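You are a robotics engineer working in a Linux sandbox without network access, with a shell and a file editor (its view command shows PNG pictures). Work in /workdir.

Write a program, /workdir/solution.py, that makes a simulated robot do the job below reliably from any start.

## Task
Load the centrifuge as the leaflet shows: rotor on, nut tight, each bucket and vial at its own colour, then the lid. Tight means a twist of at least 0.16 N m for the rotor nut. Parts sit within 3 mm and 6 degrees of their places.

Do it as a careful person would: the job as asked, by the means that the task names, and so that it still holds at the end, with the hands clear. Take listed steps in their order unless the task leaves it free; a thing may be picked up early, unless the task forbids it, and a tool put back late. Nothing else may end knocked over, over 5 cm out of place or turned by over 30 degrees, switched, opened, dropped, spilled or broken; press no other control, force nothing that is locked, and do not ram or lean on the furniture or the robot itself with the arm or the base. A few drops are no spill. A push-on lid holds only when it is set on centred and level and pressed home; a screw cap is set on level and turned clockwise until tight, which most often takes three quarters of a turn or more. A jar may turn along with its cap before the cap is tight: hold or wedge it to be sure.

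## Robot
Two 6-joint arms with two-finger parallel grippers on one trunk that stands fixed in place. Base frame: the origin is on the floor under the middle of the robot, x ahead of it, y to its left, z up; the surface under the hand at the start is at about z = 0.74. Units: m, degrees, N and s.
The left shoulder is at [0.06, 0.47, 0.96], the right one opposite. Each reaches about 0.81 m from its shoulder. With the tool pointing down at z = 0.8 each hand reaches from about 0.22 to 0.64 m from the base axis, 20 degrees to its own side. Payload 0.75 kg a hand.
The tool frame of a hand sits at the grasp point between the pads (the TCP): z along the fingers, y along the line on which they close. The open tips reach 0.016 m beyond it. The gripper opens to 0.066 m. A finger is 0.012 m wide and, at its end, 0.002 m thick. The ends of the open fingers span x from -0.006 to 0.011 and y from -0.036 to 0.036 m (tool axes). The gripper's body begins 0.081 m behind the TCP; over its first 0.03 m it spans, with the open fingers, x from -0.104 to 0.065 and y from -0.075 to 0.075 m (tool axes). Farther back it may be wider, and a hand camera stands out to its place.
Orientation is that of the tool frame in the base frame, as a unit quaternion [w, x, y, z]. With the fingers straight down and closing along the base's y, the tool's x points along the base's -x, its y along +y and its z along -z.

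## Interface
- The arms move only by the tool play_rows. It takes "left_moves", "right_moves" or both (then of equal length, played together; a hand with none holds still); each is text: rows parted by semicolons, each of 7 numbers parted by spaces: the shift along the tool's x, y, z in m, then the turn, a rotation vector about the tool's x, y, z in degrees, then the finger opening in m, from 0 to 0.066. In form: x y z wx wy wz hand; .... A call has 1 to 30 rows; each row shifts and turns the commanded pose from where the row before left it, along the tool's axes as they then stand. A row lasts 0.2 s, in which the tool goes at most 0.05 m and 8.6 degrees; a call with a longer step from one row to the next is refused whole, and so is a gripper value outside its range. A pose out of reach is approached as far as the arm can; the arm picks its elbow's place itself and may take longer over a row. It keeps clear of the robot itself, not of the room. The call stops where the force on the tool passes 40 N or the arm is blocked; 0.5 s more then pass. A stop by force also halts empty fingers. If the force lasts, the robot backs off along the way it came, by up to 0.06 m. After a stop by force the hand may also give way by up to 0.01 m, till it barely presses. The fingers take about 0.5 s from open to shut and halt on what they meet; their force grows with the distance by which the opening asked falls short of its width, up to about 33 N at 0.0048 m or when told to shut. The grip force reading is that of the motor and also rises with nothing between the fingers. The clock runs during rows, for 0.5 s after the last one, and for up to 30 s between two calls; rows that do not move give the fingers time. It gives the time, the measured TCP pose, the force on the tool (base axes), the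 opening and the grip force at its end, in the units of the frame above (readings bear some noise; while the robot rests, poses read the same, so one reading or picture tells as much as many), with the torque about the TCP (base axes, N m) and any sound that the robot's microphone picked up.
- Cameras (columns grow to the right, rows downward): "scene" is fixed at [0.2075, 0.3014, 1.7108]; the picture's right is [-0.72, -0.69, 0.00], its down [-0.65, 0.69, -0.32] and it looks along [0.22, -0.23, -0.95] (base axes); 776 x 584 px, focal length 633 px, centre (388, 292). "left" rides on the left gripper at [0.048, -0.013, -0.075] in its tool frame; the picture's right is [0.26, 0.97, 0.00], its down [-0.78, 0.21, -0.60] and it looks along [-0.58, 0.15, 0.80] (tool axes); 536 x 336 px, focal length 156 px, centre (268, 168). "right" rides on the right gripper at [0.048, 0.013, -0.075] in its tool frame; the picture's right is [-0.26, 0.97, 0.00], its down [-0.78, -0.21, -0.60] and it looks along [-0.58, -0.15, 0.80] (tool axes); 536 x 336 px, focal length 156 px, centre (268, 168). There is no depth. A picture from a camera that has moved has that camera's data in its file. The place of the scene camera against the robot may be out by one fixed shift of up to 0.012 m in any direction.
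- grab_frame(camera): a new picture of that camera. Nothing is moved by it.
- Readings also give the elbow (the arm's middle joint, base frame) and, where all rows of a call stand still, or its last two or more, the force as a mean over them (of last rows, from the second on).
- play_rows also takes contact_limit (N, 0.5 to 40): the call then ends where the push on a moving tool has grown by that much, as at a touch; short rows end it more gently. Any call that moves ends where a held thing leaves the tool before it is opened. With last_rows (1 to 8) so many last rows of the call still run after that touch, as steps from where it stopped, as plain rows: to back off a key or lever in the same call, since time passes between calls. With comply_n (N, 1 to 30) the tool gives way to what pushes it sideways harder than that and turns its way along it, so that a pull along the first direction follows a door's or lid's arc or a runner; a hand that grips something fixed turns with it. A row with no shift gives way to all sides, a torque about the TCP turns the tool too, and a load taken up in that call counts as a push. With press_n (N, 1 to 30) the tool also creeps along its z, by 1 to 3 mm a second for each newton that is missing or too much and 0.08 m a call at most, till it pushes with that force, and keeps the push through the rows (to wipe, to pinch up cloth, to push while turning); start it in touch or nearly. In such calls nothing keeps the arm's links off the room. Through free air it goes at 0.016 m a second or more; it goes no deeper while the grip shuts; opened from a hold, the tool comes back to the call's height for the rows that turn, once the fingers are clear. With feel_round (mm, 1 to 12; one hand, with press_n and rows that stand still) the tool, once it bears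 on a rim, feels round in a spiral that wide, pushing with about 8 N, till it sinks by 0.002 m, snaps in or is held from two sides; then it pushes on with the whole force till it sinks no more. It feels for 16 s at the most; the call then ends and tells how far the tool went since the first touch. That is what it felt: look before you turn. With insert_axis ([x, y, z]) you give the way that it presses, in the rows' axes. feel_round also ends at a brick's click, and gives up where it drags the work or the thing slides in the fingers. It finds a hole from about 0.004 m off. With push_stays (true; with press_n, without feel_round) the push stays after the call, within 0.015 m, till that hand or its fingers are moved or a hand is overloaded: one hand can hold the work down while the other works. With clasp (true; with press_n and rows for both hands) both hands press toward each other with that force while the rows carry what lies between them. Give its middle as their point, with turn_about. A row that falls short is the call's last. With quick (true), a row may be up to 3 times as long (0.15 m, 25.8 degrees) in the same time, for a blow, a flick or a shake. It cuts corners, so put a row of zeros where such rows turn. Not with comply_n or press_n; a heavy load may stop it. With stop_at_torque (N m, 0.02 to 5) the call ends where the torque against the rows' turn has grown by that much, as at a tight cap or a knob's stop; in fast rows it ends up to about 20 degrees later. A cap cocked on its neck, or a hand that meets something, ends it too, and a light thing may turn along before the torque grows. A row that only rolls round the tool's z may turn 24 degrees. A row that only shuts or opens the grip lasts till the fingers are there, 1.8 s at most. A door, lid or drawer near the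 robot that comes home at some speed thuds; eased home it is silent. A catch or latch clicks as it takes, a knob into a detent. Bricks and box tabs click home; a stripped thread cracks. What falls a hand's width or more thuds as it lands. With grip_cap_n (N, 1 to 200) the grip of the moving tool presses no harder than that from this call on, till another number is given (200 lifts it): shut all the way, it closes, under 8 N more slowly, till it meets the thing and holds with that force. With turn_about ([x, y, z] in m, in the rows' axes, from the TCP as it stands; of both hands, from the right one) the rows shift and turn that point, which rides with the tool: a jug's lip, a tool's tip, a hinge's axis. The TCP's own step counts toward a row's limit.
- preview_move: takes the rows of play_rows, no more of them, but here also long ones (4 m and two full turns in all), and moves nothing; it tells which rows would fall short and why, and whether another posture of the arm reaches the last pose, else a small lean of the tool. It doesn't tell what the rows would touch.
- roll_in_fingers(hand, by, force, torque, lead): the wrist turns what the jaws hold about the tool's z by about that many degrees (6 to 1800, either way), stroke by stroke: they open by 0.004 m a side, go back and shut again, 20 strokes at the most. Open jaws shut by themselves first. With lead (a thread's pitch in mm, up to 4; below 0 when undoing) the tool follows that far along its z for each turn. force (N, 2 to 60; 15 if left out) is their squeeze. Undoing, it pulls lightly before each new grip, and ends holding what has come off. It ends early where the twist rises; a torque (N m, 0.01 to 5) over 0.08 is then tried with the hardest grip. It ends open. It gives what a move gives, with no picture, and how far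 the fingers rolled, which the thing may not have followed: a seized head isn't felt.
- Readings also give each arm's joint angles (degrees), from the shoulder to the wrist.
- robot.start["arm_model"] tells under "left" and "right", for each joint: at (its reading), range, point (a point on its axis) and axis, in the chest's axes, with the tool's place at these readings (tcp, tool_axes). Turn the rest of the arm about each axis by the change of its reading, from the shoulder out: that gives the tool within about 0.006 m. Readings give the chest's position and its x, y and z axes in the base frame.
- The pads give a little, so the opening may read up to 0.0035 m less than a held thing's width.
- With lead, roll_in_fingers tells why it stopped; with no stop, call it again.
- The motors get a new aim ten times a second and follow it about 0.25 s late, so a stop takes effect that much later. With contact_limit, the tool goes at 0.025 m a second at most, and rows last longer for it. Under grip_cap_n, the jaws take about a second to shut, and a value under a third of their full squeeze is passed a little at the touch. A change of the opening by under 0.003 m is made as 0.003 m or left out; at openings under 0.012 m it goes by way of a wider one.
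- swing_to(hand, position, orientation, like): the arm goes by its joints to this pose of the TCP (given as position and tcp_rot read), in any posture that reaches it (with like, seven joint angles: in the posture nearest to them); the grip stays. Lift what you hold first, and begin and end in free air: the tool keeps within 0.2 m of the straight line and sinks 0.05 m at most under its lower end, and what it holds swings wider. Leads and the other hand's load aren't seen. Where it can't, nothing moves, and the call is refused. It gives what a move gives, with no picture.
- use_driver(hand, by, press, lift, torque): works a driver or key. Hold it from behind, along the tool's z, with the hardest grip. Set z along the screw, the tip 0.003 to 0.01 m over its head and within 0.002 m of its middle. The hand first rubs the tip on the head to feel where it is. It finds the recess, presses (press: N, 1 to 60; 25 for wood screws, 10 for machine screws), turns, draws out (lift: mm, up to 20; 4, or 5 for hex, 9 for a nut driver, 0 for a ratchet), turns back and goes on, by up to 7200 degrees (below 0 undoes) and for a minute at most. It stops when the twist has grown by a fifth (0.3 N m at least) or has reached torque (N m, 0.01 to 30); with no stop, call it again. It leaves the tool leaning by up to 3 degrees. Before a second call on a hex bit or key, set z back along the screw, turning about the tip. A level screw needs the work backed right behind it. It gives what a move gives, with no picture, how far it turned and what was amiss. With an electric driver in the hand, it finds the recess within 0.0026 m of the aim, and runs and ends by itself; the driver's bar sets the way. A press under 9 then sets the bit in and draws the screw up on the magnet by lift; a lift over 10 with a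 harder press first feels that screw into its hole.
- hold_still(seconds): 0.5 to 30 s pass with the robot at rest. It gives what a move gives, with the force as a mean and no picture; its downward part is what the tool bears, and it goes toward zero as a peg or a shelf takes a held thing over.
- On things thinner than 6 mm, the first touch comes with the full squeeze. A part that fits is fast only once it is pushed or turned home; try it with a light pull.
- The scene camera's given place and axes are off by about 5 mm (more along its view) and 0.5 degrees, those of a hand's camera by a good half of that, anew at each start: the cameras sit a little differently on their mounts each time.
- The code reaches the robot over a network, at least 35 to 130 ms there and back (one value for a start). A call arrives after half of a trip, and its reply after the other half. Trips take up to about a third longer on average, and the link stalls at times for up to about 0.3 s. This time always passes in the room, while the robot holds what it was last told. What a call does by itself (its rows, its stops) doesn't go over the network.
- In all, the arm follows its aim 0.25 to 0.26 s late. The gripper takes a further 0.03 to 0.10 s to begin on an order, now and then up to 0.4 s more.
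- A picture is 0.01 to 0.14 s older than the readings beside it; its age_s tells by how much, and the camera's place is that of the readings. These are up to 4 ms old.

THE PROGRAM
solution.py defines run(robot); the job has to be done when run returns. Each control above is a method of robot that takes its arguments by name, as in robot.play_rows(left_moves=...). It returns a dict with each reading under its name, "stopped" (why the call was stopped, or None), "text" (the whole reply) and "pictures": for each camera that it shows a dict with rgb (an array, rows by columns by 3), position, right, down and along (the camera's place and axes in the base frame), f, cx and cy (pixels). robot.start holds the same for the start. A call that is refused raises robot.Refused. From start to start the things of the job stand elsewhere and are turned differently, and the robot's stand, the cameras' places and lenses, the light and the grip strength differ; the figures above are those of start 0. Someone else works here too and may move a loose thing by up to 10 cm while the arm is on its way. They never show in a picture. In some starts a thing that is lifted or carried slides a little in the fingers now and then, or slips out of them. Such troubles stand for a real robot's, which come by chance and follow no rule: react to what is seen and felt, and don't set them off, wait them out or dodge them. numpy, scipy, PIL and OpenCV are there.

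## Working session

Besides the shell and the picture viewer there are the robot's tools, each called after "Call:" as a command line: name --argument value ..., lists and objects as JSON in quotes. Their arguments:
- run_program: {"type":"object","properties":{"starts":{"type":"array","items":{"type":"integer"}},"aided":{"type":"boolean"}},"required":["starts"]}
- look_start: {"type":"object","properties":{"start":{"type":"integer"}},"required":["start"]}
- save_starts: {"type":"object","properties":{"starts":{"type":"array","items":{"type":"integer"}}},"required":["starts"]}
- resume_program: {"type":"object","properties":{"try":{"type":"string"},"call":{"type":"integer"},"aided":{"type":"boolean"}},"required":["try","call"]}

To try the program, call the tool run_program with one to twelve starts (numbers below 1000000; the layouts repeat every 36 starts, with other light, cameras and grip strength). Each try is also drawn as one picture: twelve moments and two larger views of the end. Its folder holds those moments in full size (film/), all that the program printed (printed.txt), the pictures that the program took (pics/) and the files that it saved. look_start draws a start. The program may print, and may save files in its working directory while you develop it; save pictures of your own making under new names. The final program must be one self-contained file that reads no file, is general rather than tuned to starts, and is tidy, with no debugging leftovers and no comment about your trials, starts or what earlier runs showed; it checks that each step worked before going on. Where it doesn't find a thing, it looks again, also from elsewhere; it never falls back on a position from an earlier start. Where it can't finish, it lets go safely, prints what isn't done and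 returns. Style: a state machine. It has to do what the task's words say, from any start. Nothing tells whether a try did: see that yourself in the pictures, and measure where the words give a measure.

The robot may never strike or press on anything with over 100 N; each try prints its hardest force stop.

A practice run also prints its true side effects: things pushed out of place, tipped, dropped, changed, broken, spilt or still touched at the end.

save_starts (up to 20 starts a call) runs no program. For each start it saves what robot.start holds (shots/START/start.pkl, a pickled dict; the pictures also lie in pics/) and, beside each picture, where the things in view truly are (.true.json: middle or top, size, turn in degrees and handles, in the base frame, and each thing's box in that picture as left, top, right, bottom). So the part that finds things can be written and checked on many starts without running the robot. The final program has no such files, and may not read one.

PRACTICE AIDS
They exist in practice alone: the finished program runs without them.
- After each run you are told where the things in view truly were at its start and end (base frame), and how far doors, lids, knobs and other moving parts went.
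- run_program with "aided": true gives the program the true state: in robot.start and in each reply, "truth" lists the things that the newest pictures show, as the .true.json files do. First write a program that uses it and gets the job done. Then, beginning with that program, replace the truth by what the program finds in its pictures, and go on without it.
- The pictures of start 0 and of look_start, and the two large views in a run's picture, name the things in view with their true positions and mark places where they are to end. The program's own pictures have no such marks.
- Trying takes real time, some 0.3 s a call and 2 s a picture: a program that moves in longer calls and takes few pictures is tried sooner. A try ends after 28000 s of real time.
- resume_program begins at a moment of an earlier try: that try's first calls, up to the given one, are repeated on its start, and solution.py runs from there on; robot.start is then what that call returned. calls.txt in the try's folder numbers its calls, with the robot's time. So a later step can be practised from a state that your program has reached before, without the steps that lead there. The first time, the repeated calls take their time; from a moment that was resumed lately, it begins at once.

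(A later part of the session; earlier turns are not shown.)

```bash
cd /workdir && sed -n 370,435p runs/030_start465/trace.txt | cut -c1-260; echo ------; sed -n 385,425p runs/030_start487/trace.txt | cut -c1-260
```

```text
392     held 111/143 108/144[ 0.3 -0.   0. ][ 0.1  0.3 -0.1] off[-2.4  1.9 51.8]t0.4
393   move err [-1.   1.1  0.9] 0.2 F [11.6 12.6 -0.3] tq-0.09 op27.6
394   move err [ 0.4 -0.7 -3.2] 0.3 F [-5.8 -5.8  0.3] tq0.01 op27.6
395   look 532/585 d[-0.5  0.1 -0.6]0.2
395     held 110/143 107/143[0.4 0.  0.1][ 0.1  0.4 -0. ] off[-0.4 -0.6 36.1]t0.3
396   STAB err [ 0.7  0.1 -0.1] 0.1 F [2.2 2.3 3. ] tq-0.04 op27.6
397   look 494/557 d[ 0.2 -0.   0.3]0.0
397     held 87/123 85/123[-0.1  0.1  0.2][ 0.1 -0.2 -0. ] off[ 1.3  0.4 28.4]t0.6
398   STAB err [0.2 0.  0.7] 0.4 F [1.4 1.5 3.8] tq-0.04 op27.6
399   look 382/495 d[ 0.3 -0.  -0. ]0.0
399     held 60/84 65/85[-0.3  0.1  0.1][ 0.1 -0.4 -0. ] off[0.9 0.5 5.9]t0.6
399 == release t648 
401   move err [ 0.4  0.1 -0.9] 0.2 F [ 2.   0.7 -5.4] tq-0.02 op35.6
401 == check t651 blue bucket[-6. -2. 89.] t0 d899
402   look 534/589 d[-0.4  0.1  0.3]0.0 bucket 70/82 [ 0.7 -0.2 -0.2]0.3 z65.8
402 == choose t651 
402 == approach t651 blue vial[-169.  267.   20.] t0 d470
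402   plan left lean -52 cost 9.2 op32 [75.2  2.  69. ] 0.003 True
405   look 15/17 d[ 0.1 -0.4 -0.2]0.1
405   stock - [] + []
405 == grasp t672 
406   move err [1.8 2.4 0.1] 0.5 F [-6.5  9.   4.2] tq0.02 op31.8
407   look 21/22 d[ 0.6 -0.3  1.7]0.6 vial 40/70 [0.2 0.5 0. ]0.0 z-10.0
408   move err [ 1.3 -0.1  1.1] 0.6 F [-2.9  3.2  4.6] tq0.09 op31.8
409   look 30/31 d[-0.1 -0.5  0.6]0.3 vial 67/77 [-0.2  0.   0. ]0.0 z-10.0
410   move err [-0.4  1.1 -0.5] 0.3 F [ 1.4 -2.6  2.8] tq0.10 op31.8
411   move err [-0.4  1.  -0.7] 0.2 F [-2.2  3.8  2.3] tq0.07 op31.8
413   look 44/47 d[-0.2 -0.2  0.2]0.1 vial 57/68 [ 0.1 -0.4  0. ]0.0 z-10.0
414   move err [-1.2  0.3 -3. ] 0.3 F [  7.5 -10.5  -6. ] tq0.01 op16.7
415   look 15/15 d[ 0.4 -0.1 -0. ]0.1
415     held 51/71 53/67[ 0.  -0.1  0.1][0.1 0.1 0.1]
415 == insert t684 
416    !! [('left hand out of reach, approached as far as the arm can', 'row 7 (row 7: joint 5 at its end (1 is at the shoulder); short by 0.005 m and 0.0 degrees)')]
416 SETBACK the left arm could not reach its aim
416 == recover t686 
417 == put_aside t687 
418    !! [('left hand out of reach, approached as far as the arm can', 'row 1 (row 1: joint 5 at its end (1 is at the shoulder); short by 0.01 m and 1.0 degrees)')]
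418 SETBACK the left arm could not reach its aim
418 == recover t688 
419 == put_back t689 
421   STAB err [1.4 0.4 0. ] 0.4 F [-5.2  6.9  3.9] tq0.04 op16.7
422 == recover t695 
424   move err [ 0.4  0.9 -3.3] 0.3 F [ 7.3 -8.4 -6.2] tq0.03 op31.6
424 == survey t698 
428   stock - [] + []
428 == review t704 
430   look 464/536 d[ 0.1 -0.3 -0.3]0.7
430 == search t711 
430 == choose t711 
430 == approach t711 blue vial[-168.  266.   20.] t0 d543
430   plan left lean -52 cost 9.2 op32 [75.2  2.  69. ] 0.003 True
433   look 15/15 d[ 0.4 -0.3 -0.1]0.1
433   stock - [] + []
433 == grasp t732 
434   move err [-0.4 -0.8  0.1] 0.2 F [-3.8  6.   2.5] tq0.14 op31.6
435   look 25/26 d[ 0.3 -0.3  1.9]0.5 vial 45/68 [0.2 0.5 0. ]0.0 z-10.0
436   move err [-0.4 -0.4  0.4] 0.2 F [-3.3  4.9  3.3] tq0.16 op31.6
437   look 32/33 d[-0.3 -0.5  0.1]0.1 vial 68/79 [-0.1 -0.1  0. ]0.0 z-10.0
439   look 44/47 d[-0.1 -0.1 -0. ]0.1 vial 57/65 [-0.3 -0.3  0. ]0.0 z-10.0
440   move err [-0.9  1.6 -2.8] 0.7 F [ 4.3 -6.7 -5.9] tq0.00 op16.7
441   look 14/14 d[ 0.3  0.1 -0. ]0.0
441     held 50/65 50/67[ 0.  -0.1  0. ][0.  0.  0.1]
441 == insert t741 
442    !! [('left hand out of reach, approached as far as the arm can', 'row 7 (row 7: joint 5 at its end (1 is at the shoulder); short by 0.005 m and 0.0 degrees)')]
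442 SETBACK the left arm could not reach its aim
442 == recover t744 
------
344   look 45/50 d[-0.2  0.1 -0.2]0.1
344     held 72/110 69/110[ 0.5 -0.1  0.4][-0. -0. -0.] off[ 0.5  1.7 10.4]t88.0
345   STAB err [ 0.8 -0.5  2. ] 0.2 F [-4.1  8.6  7.7] tq0.30 op58.8
346   look 34/44 d[-0.1  0.1 -0.2]0.1
346     held 74/110 70/110[ 0.3 -0.1  0.3][-0. -0. -0.] off[ 0.8 -0.5  0.1]t88.1
346 == release t608 
348   move err [ 0.1  0.8 -3.4] 0.5 F [ 3.7 -9.9 -7.9] tq-0.23 op66.0
348 == check t611 red vial[-124.   -0.    9.] t88 d747
349   look 68/68 d[ 0.5 -0.4 -0.2]0.1 vial 94/110 [-0.6  1.1 -0.2]0.8 z7.6
349 == choose t611 
349 == approach t611 red vial[-125.    1.    9.] t87 d747
349   plan right lean -67 cost 9.6 op32 [ -60.4 -193.    18.7] 0.0 False
353   look 111/143 d[-1.6  1.2  0.4]0.1
353   stock - [] + []
353 == choose t638 
353 == approach t638 red vial[-124.    2.   10.] t90 d686
353   plan right lean -67 cost 10.2 op32 [ -60.4 -193.    18.7] 0.0 False
355   look 120/134 d[ 0.1  0.  -0.2]0.1
355   stock - [] + []
355 == grasp t659 
356   move err [ 0.1 -2.3 -3.5] 0.7 F [-4.1 -5.6  4.3] tq-0.08 op31.6
357   look 86/86 d[-0.3  0.2 -0.2]0.0 vial 62/77 [-0.8  0.3 -0.1]0.7 z9.6
358   move err [2.4 0.6 0.1] 0.3 F [-2.4 -5.7  5.1] tq-0.02 op31.6
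359   look 42/42 d[-0.2 -0.  -0. ]0.0 vial 63/77 [-0.2 -0.2  0.2]0.2 z9.7
360   move err [1.3 0.2 1.4] 0.4 F [ 5.   7.3 -6.8] tq0.04 op31.6
361   move err [-0.1 -0.6  0.5] 0.4 F [-0.2 -2.8  2.1] tq-0.02 op31.6
363   look 56/56 d[-0.2  0.  -0.1]0.1 vial 47/65 [-0.7  0.5 -0.8]1.5 z8.9
364   move err [-1.8  2.2  1.2] 0.6 F [-0.1  1.  -7.9] tq0.06 op16.6
365   look 112/123 d[0.1 0.1 0.2]0.1
365     held 46/65 59/67[0. 0. 0.][0. 0. 0.] SLID[ 0.2 -0.7 -0.1][0.3 0.1 0.6]
365 == set_down t671 
366    !! [('right hand out of reach, approached as far as the arm can', 'row 24 (row 24: joint 5 at its end (1 is at the shoulder); short by 0.023 m and 7.0 degrees)')]
366 SETBACK the right arm could not reach its aim
366 == recover t677 
367 == put_aside t678 
368    !! [('right hand out of reach, approached as far as the arm can', 'row 1 (row 1: joint 5 at its end (1 is at the shoulder); short by 0.01 m and 0.0 degrees)')]
368 SETBACK the right arm could not reach its aim
368 == recover t679 
369 == put_back t680 
371   STAB err [-1.1 -3.6 -0.4] 0.9 F [-3.6 -3.6 14.2] tq-0.07 op16.4
372 == recover t691 
```

```bash
cd /workdir && cat src/50_arm.py src/60_plan.py
```

```text
# ---------------------------------------------------------------- the arms

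UPPER_ARM, FOREARM, HAND = np.hypot(.06, .3), .3, .2
ELBOW_OFFSET = np.arctan2(.06, .3)
JOINT_RANGE = np.array([(-170, 170), (-100, 68), (14, 172), (-168, 168), (8, 122), (-168, 168)]) * DEG
WIDEST = .066
PAD = np.array([.0027, 0, .0095])

# Sections of a finger: z, lowest and highest x, nearest and farthest y from its gripping face.
FINGER = np.array([(.0155, -.0021, .0074, 0, .0027), (-.03, -.0185, .017, .0045, .0216),
                   (-.038, -.0213, .0265, .0053, .028), (-.048, -.025, .0305, .0063, .028),
                   (-.06, -.025, .025, .0063, .028), (-.08, -.017, .023, .0063, .04)])
GRIPPER_BOXES = (((-.016, .023), (-.076, .076), (-.103, -.08)), ((.045, .067), (-.024, .024), (-.094, -.069)),
                 ((-.106, -.052), (-.025, .025), (-.14, -.1)), ((-.032, .03), (-.035, .035), (-.21, -.11)))


def finger_points(sections, opening, side):
    return np.array([(x, side * (y + opening / 2), z) for z, x0, x1, y0, y1 in sections
                     for x, y in itertools.product((x0, (x0 + x1) / 2, x1), (y0, y1))])


def gripper_points(opening):
    """Points on the gripper in the tool's frame, and the gap that each should keep from things."""
    levels = np.array([.0155, .008, 0, -.009, -.019, -.03, -.038, -.048, -.06, -.07])
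    sections = np.transpose([np.interp(-levels, -FINGER[:, 0], column) for column in FINGER.T])
    groups = [finger_points(sections, opening, side) for side in (-1, 1)]
    for box in GRIPPER_BOXES:
        groups.append(list(itertools.product(*(np.linspace(a, b, int((b - a) / .03) + 2) for a, b in box))))
    points = np.vstack(groups)
    return points, np.interp(-points[:, 2], (-.0155, .03, .09), (0, .003, .007))


class Fingers(Body):
    faint, sample_pixels = 6.0, 2.0

    def __init__(self, T, opening):
        super().__init__(T)
        self.opening = opening
        self.solids = [Hull(finger_points(sections, opening, side), .0008)
                       for side in (-1, 1) for sections in (FINGER[:2], FINGER[1:])]
        self.solids.append(Box((-.03, .023), (-.076, .076), (-.103, -.06)))

    def edges(self, eye):
        front, back, heel = (.0074, 0, .0155), (-.0021, 0, .0155), (-.02, .0049, -.0345)
        rows = []
        for a, b in ((front, back), (back, heel), ((.0074, .0027, .0155), (.0126, .0131, -.0095))):
            for side in (-1, 1):
                ends = (np.array([a, b, (0, .003, 0)]) + [0, self.opening / 2, 0]) * [1, side, 1]
                rows.append(line(*ends[:2], unit(ends[2] - ends[:2].mean(0)), DARK, .001))
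        return np.vstack(rows)


def forward(q):
    """The tool's pose and the elbow's place, from the shoulder."""
    fore = rz(q[0]) @ ry(q[1] + q[2])
    elbow = (rz(q[0]) @ ry(q[1] + ELBOW_OFFSET))[:, 2] * UPPER_ARM
    R = fore @ rz(q[3]) @ ry(q[4]) @ rz(q[5])
    return pose(elbow + fore[:, 2] * FOREARM + R[:, 2] * HAND, R), elbow


def backward(T):
    """Joint angles for one or many tool poses from the shoulder, and how far out the wrist is."""
    R = T[..., :3, :3]
    wrist = T[..., :3, 3] - R[..., 2] * HAND
    d = norm(wrist)
    turn, lean = np.arctan2(wrist[..., 1], wrist[..., 0]), np.arctan2(norm(wrist[..., :2]), wrist[..., 2])
    a = np.arccos(np.clip((UPPER_ARM ** 2 + d * d - FOREARM ** 2) / (2 * UPPER_ARM * d), -1, 1))
    b = np.arccos(np.clip((FOREARM ** 2 + d * d - UPPER_ARM ** 2) / (2 * FOREARM * d), -1, 1))
    c, s, cf, sf = np.cos(turn), np.sin(turn), np.cos(lean + b), np.sin(lean + b)
    M = np.stack([np.stack(axis, -1) for axis in ((c * cf, s * cf, -sf), (-s, c, 0 * c), (c * sf, s * sf, cf))], -2) @ R
    return np.stack([turn, lean - a - ELBOW_OFFSET, a + b + ELBOW_OFFSET, np.arctan2(M[..., 1, 2], M[..., 0, 2]),
                     np.arccos(np.clip(M[..., 2, 2], -1, 1)), np.arctan2(M[..., 2, 1], -M[..., 2, 0])], -1), d


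def quaternion_matrix(q):
    q = unit(np.array(q, float))
    return rot(unit(q[1:]) * 2 * np.arctan2(norm(q[1:]), q[0]))


def matrix_quaternion(R):
    v = rotvec(R)
    return [np.cos(norm(v) / 2), *(unit(v) * np.sin(norm(v) / 2))]


class Setback(Exception):
    """A step did not work as it should have."""


class TorqueReached(Setback):
    """A turn ended at the torque that it was given as its limit."""


class Arm:
    """One arm: its commands, its readings, and a running estimate of how they differ from the truth."""
    OFFSETS, SAG, BASE, DRIFT = slice(0, 6), slice(6, 9), slice(9, 15), slice(15, 21)
    DRIFT_COV = variances([.002] * 3, [.5 * DEG] * 3)
    # For each joint: its finest step, the scatter of its stops, and how fast its bias changes on the way.
    FINE = np.array([.03, .1, .12, .1, .08, .15]) * DEG
    SCATTER = np.array([.04, .2, .3, .22, .25, .2]) * DEG
    WANDER = np.array([.12, 1, 1, .9, .8, .6]) * DEG

    def __init__(self, robot, side):
        self.robot, self.side = robot, side
        self.sign = 1 if side == "left" else -1
        self.shoulder = pose(np.add(robot.start["chest position"], (.06, .47 * self.sign, 0)))
        self.mount = pose((.048, -.013 * self.sign, -.075), rz(-14.84 * DEG * self.sign) @ ry(-36.62 * DEG) @ rz(90 * DEG))
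        self.base = pose()
        self.errors, self.cov = np.zeros(21), None
        self.doubt()
        self.friction = np.c_[np.zeros(6), np.ones(6)]
        self.friction_cov = np.array([variances(3 * scatter, .35) for scatter in self.SCATTER])
        self.q, self.shunned = None, []
        self.read(robot.start)
        self.start_afresh()
        self.grip = WIDEST

    # Readings and the true pose

    def doubt(self):
        """Trust the errors learned so far no more than a first guess."""
        self.cov = variances(np.array([.7, 1, 1.5, 2, 2, 3]) * DEG, [2 * DEG] * 3, (.012, .012, .007), [.5 * DEG] * 3, [0] * 6)
        self.cov[self.DRIFT, self.DRIFT] = self.DRIFT_COV

    def read(self, reply):
        side = self.side
        self.reading = pose(reply[side + "_position"], quaternion_matrix(reply[side + "_tcp_rot"]))
        self.opening = reply[side + "_opening"]
        self.force, self.torque = np.array(reply[side + "_ft_force"]), np.array(reply[side + "_ft_torque"])
        q = np.array(reply[side + "_joint angles"])[[0, 1, 3, 4, 5, 6]] * DEG
        q *= np.where([1, 0, 0, 1, 0, 1], -self.sign, 1)
        # The joint readings are coarser than the tool's position: refine them by it.
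        T = forward(q)[0]
        J = np.transpose([gap(T, forward(q + 1e-6 * e)[0])[:3] / 1e-6 for e in np.eye(6)])
        q += np.linalg.lstsq(J, inner(self.shoulder, self.reading[:3, 3]) - T[:3, 3], rcond=.05)[0]
        if self.q is not None:
            keep = np.ones(21)
            keep[self.DRIFT] = np.exp(-norm((q - self.q) * [1, 1, .6, .5, .5, .4]) / 1.5 - .003)
            self.errors *= keep
            self.cov *= np.outer(keep, keep)
            self.cov[self.DRIFT, self.DRIFT] += (1 - keep[-1] ** 2) * self.DRIFT_COV
        self.q = q

    def bend(self, q, errors):
        """True joint angles less their readings."""
        T, elbow = forward(q)
        out = rz(q[0])[:, 0]
        wrist = T[:3, 3] - T[:3, 2] * HAND
        hand = wrist + .5 * HAND * T[:3, 2]
        loads = np.array([hand @ out - .5, (hand - elbow) @ out - .3, (hand - wrist) @ out * np.cos(q[3])])
        bend = errors[self.OFFSETS].copy()
        bend[[1, 2, 4]] += errors[self.SAG] * loads / .5
        return bend

    def root(self, errors):
        return nudged(self.base @ self.shoulder, errors[self.BASE])

    def tool_at(self, q, errors):
        return nudged(self.root(errors) @ forward(q + self.bend(q, errors))[0], errors[self.DRIFT])

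    @property
    def tool(self):
        """The best estimate of the tool's true pose."""
        return self.tool_at(self.q, self.errors)

    def postures(self, T):
        """True joint angles and the wrist's distance from the shoulder, for one or many tool poses."""
        return backward(inverse(self.root(self.errors)) @ T)

    def joints_for(self, T):
        """What the joints read when the tool is truly at T."""
        true = self.postures(nudged(T, -self.errors[self.DRIFT]))[0]
        return true - self.bend(true - self.bend(true, self.errors), self.errors)

    # Seeing

    def picture(self, bodies):
        view = View(self.robot.grab_frame(camera=self.side)["pictures"][self.side])
        view.T = self.tool @ self.mount
        view.blockers = [Fingers(self.tool, self.opening), *bodies]
        return view

    def calibrate_mount(self):
        """Find how the camera sits on the gripper, from the fingers in its picture."""
        view = self.picture([])
        view.T, view.blockers = self.mount, []
        fit = align(view, [Fingers(pose(), self.opening)], variances([.003] * 3, [.003] * 3))
        if fit.hits[0] > .5 * fit.samples[0]:
            self.mount = view.T
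            return True
        return False

    def camera_uncertainty(self):
        camera = self.tool @ self.mount
        H = np.transpose([gap(camera, self.tool_at(self.q, self.errors + 1e-6 * e) @ self.mount) / 1e-6 for e in np.eye(21)])
        return H, H @ self.cov @ H.T + variances([.0003] * 3, [.1 * DEG] * 3)

    def learn(self, view, fit):
        """Take in where a picture was found to be taken from."""
        H, prior = self.camera_uncertainty()
        gain = self.cov @ H.T @ np.linalg.inv(prior)
        self.errors += gain @ fit.step[:6]
        self.cov -= gain @ (prior - fit.cov[:6, :6]) @ gain.T
        self.errors[self.DRIFT] += gap(self.tool, view.T @ inverse(self.mount)) * .7

    # Moving

    def friction_terms(self, q):
        """How each joint's reading less its aim depends on its bias and on its slack."""
        widths = np.array([.14, .25 + 1.1 * norm(forward(q)[0][:2, 3]), .45, .12, .15, .1]) * DEG
        return np.c_[np.ones(6), -self.lead * widths]

    def play(self, aims, grip=None, **options):
        """Command a run of joint aims, one a row or more if they lie far apart."""
        self.grip = self.grip if grip is None else grip
        rows = []
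        for aim in aims:
            target = forward(aim)[0]
            step = gap(self.command, target)
            start, n = self.command, int(max(norm(step[:3]) / .045, norm(step[3:]) / (8.5 * DEG))) + 1
            for k in range(1, n + 1):
                before, self.command = self.command, nudged(start, step * k / n)
                row = inverse(before) @ self.command
                rows.append(" ".join(f"{x:.6f}" for x in (*row[:3, 3], *rotvec(row[:3, :3]) / DEG, self.grip)))
        for first in range(0, len(rows), 30):
            reply = self.robot.play_rows(**{self.side + "_moves": "; ".join(rows[first:first + 30])}, **options)
            self.read(reply)
            if reply["stopped"]:
                self.start_afresh()
                tight = "stop_at_torque" in options and "torque" in reply["stopped"]
                raise (TorqueReached if tight else Setback)(f"the {self.side} arm was {reply['stopped']}")
            if any("out of reach" in key for key in reply):
                meant = self.command
                self.command = forward(self.q - (self.friction_terms(self.q) * self.friction).sum(1))[0]
                if norm(gap(meant, self.command) * [1, 1, 1, .1, .1, .1]) > .008:
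                    raise Setback(f"the {self.side} arm could not reach its aim")

    def start_afresh(self):
        """After a stop or a swing the command is the measured pose."""
        self.command, self.lead = inverse(self.shoulder) @ self.reading, np.zeros(6)
        self.friction_cov[:, 0, 0] += (4 * self.SCATTER) ** 2

    def follow(self, path, grip=None, free=True, **options):
        """Bring the joint readings along a path, leading each joint by its slack in the way it has to go."""
        before, aims, way = self.q, [], abs(path[-1] - self.q).max()
        for q in path:
            self.lead = np.clip(self.lead + (q - before) / self.FINE, -1, 1)
            terms = self.friction_terms(q)
            aims.append(q - (terms * self.friction).sum(1))
            aims[-1][2] = max(aims[-1][2], ELBOW_OFFSET + 9 * DEG)
            before = q
        self.play(aims, grip, **options)
        self.friction_cov[:, 0, 0] += (self.WANDER * (min(way, .6) + .08)) ** 2
        if free:
            spread = np.einsum("jab,jb->ja", self.friction_cov, terms)
            gain = spread / ((spread * terms).sum(1) + (self.SCATTER * (1 + 2 * min(way, .5))) ** 2)[:, None]
            self.friction += gain * (self.q - backward(self.command)[0] - (terms * self.friction).sum(1))[:, None]
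            self.friction[:, 1] = np.clip(self.friction[:, 1], .2, 2.2)
            self.friction_cov -= gain[:, :, None] * spread[:, None]

    def straight(self, start, end, pace):
        """The joint readings that take the tool straight from one true pose to another."""
        step = gap(start, end)
        n = int(max(norm(step[:3]) / pace, norm(step[3:]) / (7.7 * DEG))) + 1
        return [self.joints_for(nudged(start, step * k / n)) for k in range(1, n + 1)]

    def move(self, *poses, pace=.01, grip=None, free=True, **options):
        """Go straight through true tool poses; free says that the tool ends touching nothing."""
        path = [q for start, end in zip((self.tool, *poses), poses) for q in self.straight(start, end, pace)]
        self.follow(path + path[-1:], grip, free, **options)

    def settle(self, T, tolerance):
        """Correct the tool's place a few times over, till it is near enough to T."""
        for k in range(4):
            if norm(gap(T, self.tool)[:3]) > tolerance * (1 + k // 2):
                self.move(T, pace=.006)

    def hop(self, up, over, goal, grip=None):
        """Go straight up to one true tool pose, by the joints over to the next, and straight down to the goal."""
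        first, last = self.joints_for(up), self.joints_for(over)
        n = int(max(norm(gap(up, over)[:3]) / .03, abs(last - first).max() / (7 * DEG))) + 1
        legs = self.straight(self.tool, up, .025), [*np.linspace(first, last, n + 1)[1:]], self.straight(over, goal, .025)
        self.follow([q for leg in legs for q in leg + leg[-1:]], grip)

    def set_grip(self, opening, **options):
        self.play([backward(self.command)[0]] * 2, opening, **options)

    def swing(self, T):
        """Go to a pose in the robot's own frame by the robot's own way."""
        self.read(self.robot.swing_to(hand=self.side, position=list(T[:3, 3]), orientation=matrix_quaternion(T[:3, :3])))
        self.start_afresh()


# ---------------------------------------------------------------- planning

LEANS = np.arange(-90, 91, 7.5) * DEG
HEADINGS = np.arange(36) * 10 * DEG
# The tool's orientations on a part, in that part's frame, for every heading: one on its head at
# each lean from its axis, then two across its body and two that take it from end to end.
HOLDS = np.array([[rz(h) @ R for h in HEADINGS] for R in [
    *(ry(np.pi - lean) for lean in [*LEANS, LEANS[0], LEANS[-1]]), rot(EX * np.pi / 2), rot(-EX * np.pi / 2)]])
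ON_HEAD = slice(len(LEANS))
# The heading that each hold has once the part is turned by each of the headings.
TURNED = (np.arange(36)[:, None] + np.arange(36)) % 36
STOP_COST = 5.0

Transfer = namedtuple("Transfer", "cost arm hold opening target height final")


class Obstacle(Body):
    def __init__(self, T, *solids):
        super().__init__(T)
        self.solids = solids


def surroundings(base, feeder):
    """The table, what stands behind and beside the board, and the robot's own trunk."""
    return [Obstacle(pose(), Box((-.3, .9), (-1, 1), (-.1, TABLE)), Box((.27, .9), (-1, 1), (-.1, .4)),
                     feeder or Box((-.02, .6), (-.7, -.32), (-.1, FEEDER_TOP))),
            Obstacle(base, Box((-1, .17), (-1, 1), (0, .858)))]


def room(X, bodies):
    """Distance of points from the nearest of the bodies."""
    out = np.ones(X.shape[:-1])
    for body in bodies:
        near = norm(X - body.middle) < body.radius + .06 if isinstance(body, Part) else out > 0
        out[near] = np.minimum(out[near], body.distance(X[near]))
    return out


def gripper_room(tools, opening, bodies):
    """For tool poses: how far each point of the gripper is from the bodies, and the gap that it should keep."""
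    points, margins = gripper_points(opening)
    X = points @ np.swapaxes(tools[:, :3, :3], 1, 2) + tools[:, None, :3, 3]
    # The bowl's thin rim could pass between the points on the gripper's body, so to them the bowl is solid.
    return np.minimum(room(X, bodies), np.where(points[:, 2] < -.065, BOWL.distance(X), 1)), margins


def strain(arm, T, rise=0.0):
    """How awkward tool poses are for an arm: infinite where it cannot take them or rise from them.

    Poses like those in which the arm has had a setback count as more awkward.
    """
    q, stretch = arm.postures(T)
    raised = T.copy()
    raised[..., 2, 3] += rise
    cost = (np.maximum(stretch - .55, 0) / .025) ** 2 + (np.maximum(25 * DEG - q[..., 4], 0) / (12 * DEG)) ** 2
    cost += (np.maximum(stretch - .588, 0) / .005) ** 2 + (np.maximum(.3 - stretch, 0) / .04) ** 2
    cost += (q[..., 3] / 1.2) ** 2 + (q[..., 5] / 2) ** 2
    for place in arm.shunned:
        alike = np.einsum("...ij,ij", T[..., :3, :3], place[:3, :3]) > 1 + 2 * np.cos(20 * DEG)
        cost += 3 * (alike & (norm(T[..., :3, 3] - place[:3, 3]) < .06))
    within = ((q > JOINT_RANGE[:, 0]) & (q < JOINT_RANGE[:, 1])).all(-1)
    return np.where(within & (stretch < .596) & (arm.postures(raised)[1] < .601), cost, np.inf)


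def holds_on(part):
    heights = [part.grip_height] * len(LEANS) + [.35 * part.height] * 2 + [.5 * part.height] * 2
    T = np.tile(np.eye(4), (*HOLDS.shape[:2], 1, 1))
    T[..., :3, :3], T[..., :3, 3] = HOLDS, np.outer(heights, EZ)[:, None] - HOLDS @ PAD
    T[-2:] = T[-2:] @ pose(EZ * -.0015)
    return T


def width_in(part, hold):
    body, head = part.solids[-2:]
    across = 2 * np.where(hold[..., 2, :] @ np.r_[PAD, 1] < head.bottom, body.radius, head.radius)
    return np.where(abs(hold[..., 2, 1]) > .7, part.height, across)


def hold_costs(arms, part, T, bodies, plays=(.007, .003), rise=.035):
    """For a part at T, the cost of every hold with every arm, and the opening that goes with it."""
    holds = holds_on(part)
    tools = T @ holds
    strains = np.array([strain(arm, tools, rise) for arm in arms])
    widths = np.maximum(width_in(part, holds), part.width * (tilt(T) < 33 * DEG))
    usable = np.isfinite(strains).any(0) & (abs(tools[..., 2, 1]) < .4) & (tools[..., 2, 2] < .05) & (widths < WIDEST)
    costs, openings = np.full(usable.shape, np.inf), np.zeros(usable.shape)
    if part.radius > part.width:
        bodies = [*bodies, Obstacle(T, part.solids[0])]
    for width, play in itertools.product(np.unique(widths), plays):
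        todo, opening = usable & (widths == width) & (costs > 1.5), min(width + 2 * play, WIDEST)
        space, margins = gripper_room(tools[todo], opening, bodies)
        spare = (space - margins).min(1)
        cost = 3 * np.maximum(1 - spare / .004, 0) ** 2 + 15 * (spare < 0) + 2 - (opening - width) / plays[0]
        graze = (.3 * margins - space).max(1)
        cost += np.where(graze > .0012, np.inf, 25 * (graze > 0))
        openings[todo] = np.where(cost < costs[todo], opening, openings[todo])
        costs[todo] = np.minimum(cost, costs[todo])
    costs[len(LEANS):] += 3
    slant = np.arccos(np.clip(-tools[..., 2, 2], -1, 1))
    return strains + costs + (slant / (45 * DEG)) ** 2 + (tools[..., 2, 1] / .12) ** 2, openings


def resting_places(part, bodies):
    """Free poses in which a part can be put down on the way, upright or else lying."""
    front = min(-.125, -.093 - part.radius)
    places = [(front, y, 0) for y in (-.09, -.045, 0, .045, .09)] + [(.055, y, 0) for y in (-.165, .165)]
    if part.radius < .02:
        places += [(-.068, y, HOUSING.high[2]) for y in (-.078, .078)]
        places += [(*(rack.low + rack.high)[:2] / 2, rack.high[2]) for rack in (BUCKET_RACK, VIAL_RACK)]
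    poses = [pose(place) for place in places if BOARD.distance(np.multiply(place, (1, 1, 0)) + [-.007, 0, -.001]) < 0]
    if part.lying:
        poses += [shifted(T, (*(place - outer(T, EZ * part.height / 2)[:2]), 0))
                  for place in ((-.125, 0), (.02, .16), (.04, -.16)) for T in list(rests(part, 0, part.tilts[-1]))[::2]]
    others = [body for body in bodies if isinstance(body, Part)]
    points = np.vstack([part.points, part.points * (1, 1, .5)])
    poses = [T for T in poses if room(outer(T, points), others).min() > .015
             and min(solid.distance(outer(T, points) + EZ * .006).min() for solid in Kit.solids) > .002]
    return poses + [part.T] * (part.flat and not part.placed)


def plan_transfer(arms, part, goal, bodies, detours):
    """The first transfer of the cheapest way to a goal, with or without stops to take a new hold."""
    taking, openings = hold_costs(arms, part, part.T, bodies)
    # The camera has to see past the part to the hole, and not at a grazing angle.
    sight = np.c_[[*np.minimum(((LEANS / DEG - 8) / 22) ** 2, ((LEANS / DEG + 60) / 15) ** 2 + 3), *[np.inf] * 4]]
    wrong_way = np.where(part.keyed & (np.arange(36) % 18 > 0), np.inf, 0)[:, None]
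    ends = np.array([(hold_costs(arms, part, shifted(goal, EZ * max(height, 0)), bodies, (.003,), part.entry + .008 - height)[0]
                      + sight + 1.5 * k)[..., TURNED] + wrong_way for k, height in enumerate(part.let_go)])
    options = list(ends + (0 if part.flat or part.kind == "lid" else np.inf))
    targets = [(goal, height, True) for height in part.let_go]
    places = resting_places(part, bodies) if detours else []
    if places:
        stops = np.array([hold_costs(arms, part, T, bodies)[0][..., TURNED] + T[2, 3] / .06 for T in places])
        onward = ends.min((0, 3)) + np.array([0 if tilt(T) < 33 * DEG else np.inf for T in places])[:, None, None, None]
        for _ in range(3):
            to_go = STOP_COST + (stops + onward[:, :, :, None]).min((1, 2, 4))
            through = stops + to_go[:, None, None, :, None]
            onward = np.minimum(onward, through.min((0, 3)))
        options += list(through)
        targets += [(T, 0.0, False) for T in places]
    costs = np.array(options) + taking[:, :, None]
    best = option, arm, lean, turn, side = np.unravel_index(np.argmin(costs), costs.shape)
    target, height, final = targets[option]
    return Transfer(costs[best], arms[arm], holds_on(part)[lean, side], openings[lean, side],
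                    target @ pose(R=rz(HEADINGS[turn])), height, final)


def plan_stroke(arms, nut, bodies):
    """The arm, the hold to begin with and the clockwise angle that turn the nut farthest at one go."""
    costs = hold_costs(arms, nut, pose((*SPINDLE, nut.seat)), bodies, (.004,), .03)[0][:, ON_HEAD]
    best = (-np.inf, None, None, 0)
    for (arm, lean, first), count in itertools.product(np.argwhere(costs < 12), range(3, 13)):
        worth = count - abs(LEANS[lean]) * 5 - 3 * costs[arm, lean, (first - np.arange(count + 1)) % 36].max()
        if worth > best[0]:
            best = worth, arms[arm], holds_on(nut)[lean, first], HEADINGS[count]
    return best[1:]
```

```bash
cd /workdir && cat src/70_cell.py
```

```text
# ---------------------------------------------------------------- the work cell

# Where the hands wait, in the robot's frame, for the left side.
PARKING = ((.3, .46, 1.05), (.22, .66, 1.05))
# The gap that a travelling hand keeps from things, and the detail from which on a sighting is trusted.
BERTH, SURE = .028, 400

InHand = namedtuple("InHand", "hold hits samples")


def fit_in_hand(view, part, tool, hold, slide, swing):
    """Fit a held part's pose in the tool's frame: it slides mostly downward, and swings about the pads."""
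    part.T, closing = tool @ hold, tool[:3, 1]
    across = unit(np.cross(closing, EZ))
    shifts = (np.cross(closing, across) * slide, across * slide / 5, closing * .0003)
    axis = part.T[:3, 2]
    turns = (closing * swing * (abs(closing @ axis) < .7), np.cross(closing, axis) * (.3 * DEG + swing / 15),
             axis * swing * part.keyed)
    spread = np.array([*(np.r_[shift, 0, 0, 0] for shift in shifts),
                       *(np.r_[np.cross(turn, part.T[:3, 3] - outer(tool, PAD)), turn] for turn in turns)])
    fit = align(view, loose=part, loose_cov=spread.T @ spread)
    return InHand(inverse(tool) @ part.T, fit.hits[1], fit.samples[1])


class Cell:
    """The arms, the kit and the parts as they are known, with the moves and looks that all steps share."""

    def __init__(self, robot):
        self.robot, self.kit, self.parts = robot, Kit(), []
        self.arms = [Arm(robot, side) for side in ("left", "right")]
        self.base, self.feeder, self.active, self.levels = None, None, None, LOW_LEVELS
        self.held, self.in_hand, self.as_taken = None, None, None

    def obstacles(self, but=None):
        return [self.kit, *surroundings(self.base, self.feeder), *(part for part in self.parts if part is not but)]

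    def loose(self):
        return [part for part in self.parts if not part.placed and part is not self.held]

    # Looking

    def overview(self):
        """Find the kit and the parts with the scene camera; False if the kit is not to be seen."""
        view = View(self.robot.grab_frame(camera="scene")["pictures"]["scene"])
        base = find_kit(view, self.kit)
        if base is None:
            return False
        if self.base is None or norm(gap(inverse(base), inverse(self.base)) * [1, 1, 1, .3, .3, .3]) > .004:
            self.base, self.parts = base, [part for part in self.parts if part.placed]
            for arm in self.arms:
                arm.base = base
        self.take_stock(view)
        return True

    def look(self, arm, part=None, cov=None):
        """Take a picture with a hand, place it on the kit, and refine the pose of one part in it.

        Returns the view, and whether that part was seen.
        """
        if self.held:
            self.held.T = arm.tool @ self.in_hand
        view = arm.picture([self.kit, *self.parts])
        landmarks = [self.kit] + [p for p in self.parts if p.placed and p.kind == "rotor" and p is not part]
        before = part and part.T
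        for doubt in (0, 8):
            arm.cov[arm.DRIFT, arm.DRIFT] += doubt * arm.DRIFT_COV
            fit = locate(view, landmarks, arm.camera_uncertainty()[1], part, cov)
            if fit:
                break
        else:
            arm.doubt()
            raise Setback("the kit is not where it was")
        seen = fit.hits[1] >= max(8, .45 * fit.samples[1])
        arm.learn(view, fit)
        view.blockers[0].T = view.T @ inverse(arm.mount)
        if part and not seen:
            part.T = before
        return view, seen

    def take_stock(self, view, doubted=None):
        """Bring the list of loose parts up to date with a view; a doubted part has to be found anew."""
        self.feeder = self.feeder or find_feeder(view)
        matches = {part: recognise(view, part) for part in self.loose()}
        unsure = [part for part, match in matches.items() if match is None or match < .7 or part is doubted]
        found = Search(view, self.kit, [part for part in self.parts if part not in unsure], self.levels).find()
        for old, match in matches.items():
            new = min(found, key=lambda part: norm(part.middle - old.middle), default=None)
            if old in unsure and new and norm(new.middle - old.middle) < .016:
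                found.remove(new)
                kept = new if old is doubted or new.detail > .9 * old.detail else old
            elif match is None:
                continue
            elif match < .45:
                self.parts.remove(old)
                continue
            else:
                kept = old
            self.parts[self.parts.index(old)], kept.views = kept, [*old.views[-3:], view]
            if old is doubted and (kept.lying or isinstance(kept, Nut)):
                reconsider(kept, self.kit)
        for new in sorted(found, key=lambda part: -part.detail):
            lacking = sum(str(part) == str(new) for part in self.parts) < new.count
            clear = room(outer(new.T, new.points * (.5, .5, 1)), self.parts).min() > 0
            if clear and (lacking or new.detail > SURE) and not (self.feeder and self.feeder.distance(new.middle) < 0):
                self.parts.append(new)
                new.views = [view]
        for part in self.loose():
            push_clear(part)

    def take(self, arm, part):
        self.held, part.placed, self.levels = part, False, LOW_LEVELS
        self.in_hand = self.as_taken = inverse(arm.tool) @ part.T

    def look_in_hand(self, arm, view):
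        """Measure how the held part sits in the fingers, and notice if it has slid or swung."""
        part, tool = self.held, view.T @ inverse(arm.mount)
        near, far = (fit_in_hand(view, part, tool, self.as_taken, *doubt) for doubt in ((.0004, .6 * DEG), (.005, 10 * DEG)))
        moved = norm(outer(far.hold, part.points) - outer(self.as_taken, part.points)).max()
        if far.hits > max(1.1 * near.hits + 2, .4 * far.samples) or (moved > .003 and far.hits >= max(near.hits, .6 * far.samples)):
            self.as_taken = far.hold
            near = far
        self.in_hand = near.hold
        part.T = arm.tool @ self.in_hand

    # Moving

    def clearance(self, arm, tools):
        """For each tool pose, how near the gripper or what it holds comes to anything else."""
        tools, bodies = np.array(tools), self.obstacles(self.held)
        gaps = gripper_room(tools, arm.opening if self.held else arm.grip, bodies)[0].min(1)
        if self.held:
            load = np.array([outer(T @ self.in_hand, self.held.points) for T in tools])
            gaps = np.minimum(gaps, room(load, bodies).min(1))
        return gaps

    def raised(self, arm, T, level):
        """T lifted to a level, and drawn toward the shoulder as far as the arm's reach demands."""
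        T = shifted(T, EZ * max(level - T[2, 3], 0))
        wrist = T[:3, 3] - T[:3, 2] * HAND - arm.root(arm.errors)[:3, 3]
        excess = norm(wrist[:2]) - np.sqrt(.598 ** 2 - wrist[2] ** 2)
        return shifted(T, -unit(wrist * [1, 1, 0]) * max(excess, 0))

    def rise(self, arm, height):
        arm.move(self.raised(arm, arm.tool, arm.tool[2, 3] + height), pace=.008)

    def travel(self, arm, goal, grip=None):
        """Go to a pose through free air, no higher than it takes to keep clear of things."""
        if self.active not in (None, arm):
            self.park()
        self.active = arm
        root, goal, best = arm.root(arm.errors), self.raised(arm, goal, -1), None
        for level in np.arange(.03, .31, .03):
            up, over = self.raised(arm, arm.tool, level), self.raised(arm, goal, level)
            across = np.linspace(*arm.postures(np.array([up, over]))[0], 25)
            spare = self.clearance(arm, [root @ forward(q)[0] for q in across]).min() - BERTH
            for low, high in ((arm.tool, up), (goal, over)):
                gaps = self.clearance(arm, [nudged(low, gap(low, high) * t) for t in np.linspace(0, 1, 9)])
                spare = min(spare, gaps.min() - min(gaps[0] - .002, BERTH))
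            if best is None or spare > best[0] + .002:
                best = spare, up, over
            if spare >= 0:
                break
        arm.hop(*best[1:], goal, grip)

    def parking(self, arm, choice=0):
        return pose(np.multiply(PARKING[choice], (1, arm.sign, 1)), ry(np.pi))

    def park(self):
        """Take the working hand out of the way."""
        if self.active:
            self.travel(self.active, self.base @ self.parking(self.active))
            self.active = None

    def look_at(self, X, distance, lean):
        """A view of a point from a distance, by the hand that gets there best at about a lean, or None."""
        best = (np.inf, None, None)
        for arm in self.arms:
            T = np.tile(np.eye(4), (len(LEANS), len(HEADINGS), 1, 1))
            T[..., :3, :3] = HOLDS[ON_HEAD]
            T[..., :3, 3] = X - HOLDS[ON_HEAD] @ (arm.mount[:3, 3] + arm.mount[:3, 2] * distance)
            costs = (strain(arm, T) + abs(LEANS[:, None] - lean) / (10 * DEG)).ravel()
            order = np.argsort(costs)[:60]
            T = T.reshape(-1, 4, 4)[order]
            costs = np.where(self.clearance(arm, T) > .03, costs[order], np.inf)
            if costs.min() < best[0]:
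                best = costs.min(), arm, T[np.argmin(costs)]
        _, arm, T = best
        if arm:
            self.travel(arm, T, WIDEST)
            return self.look(arm)[0]
        return None
```

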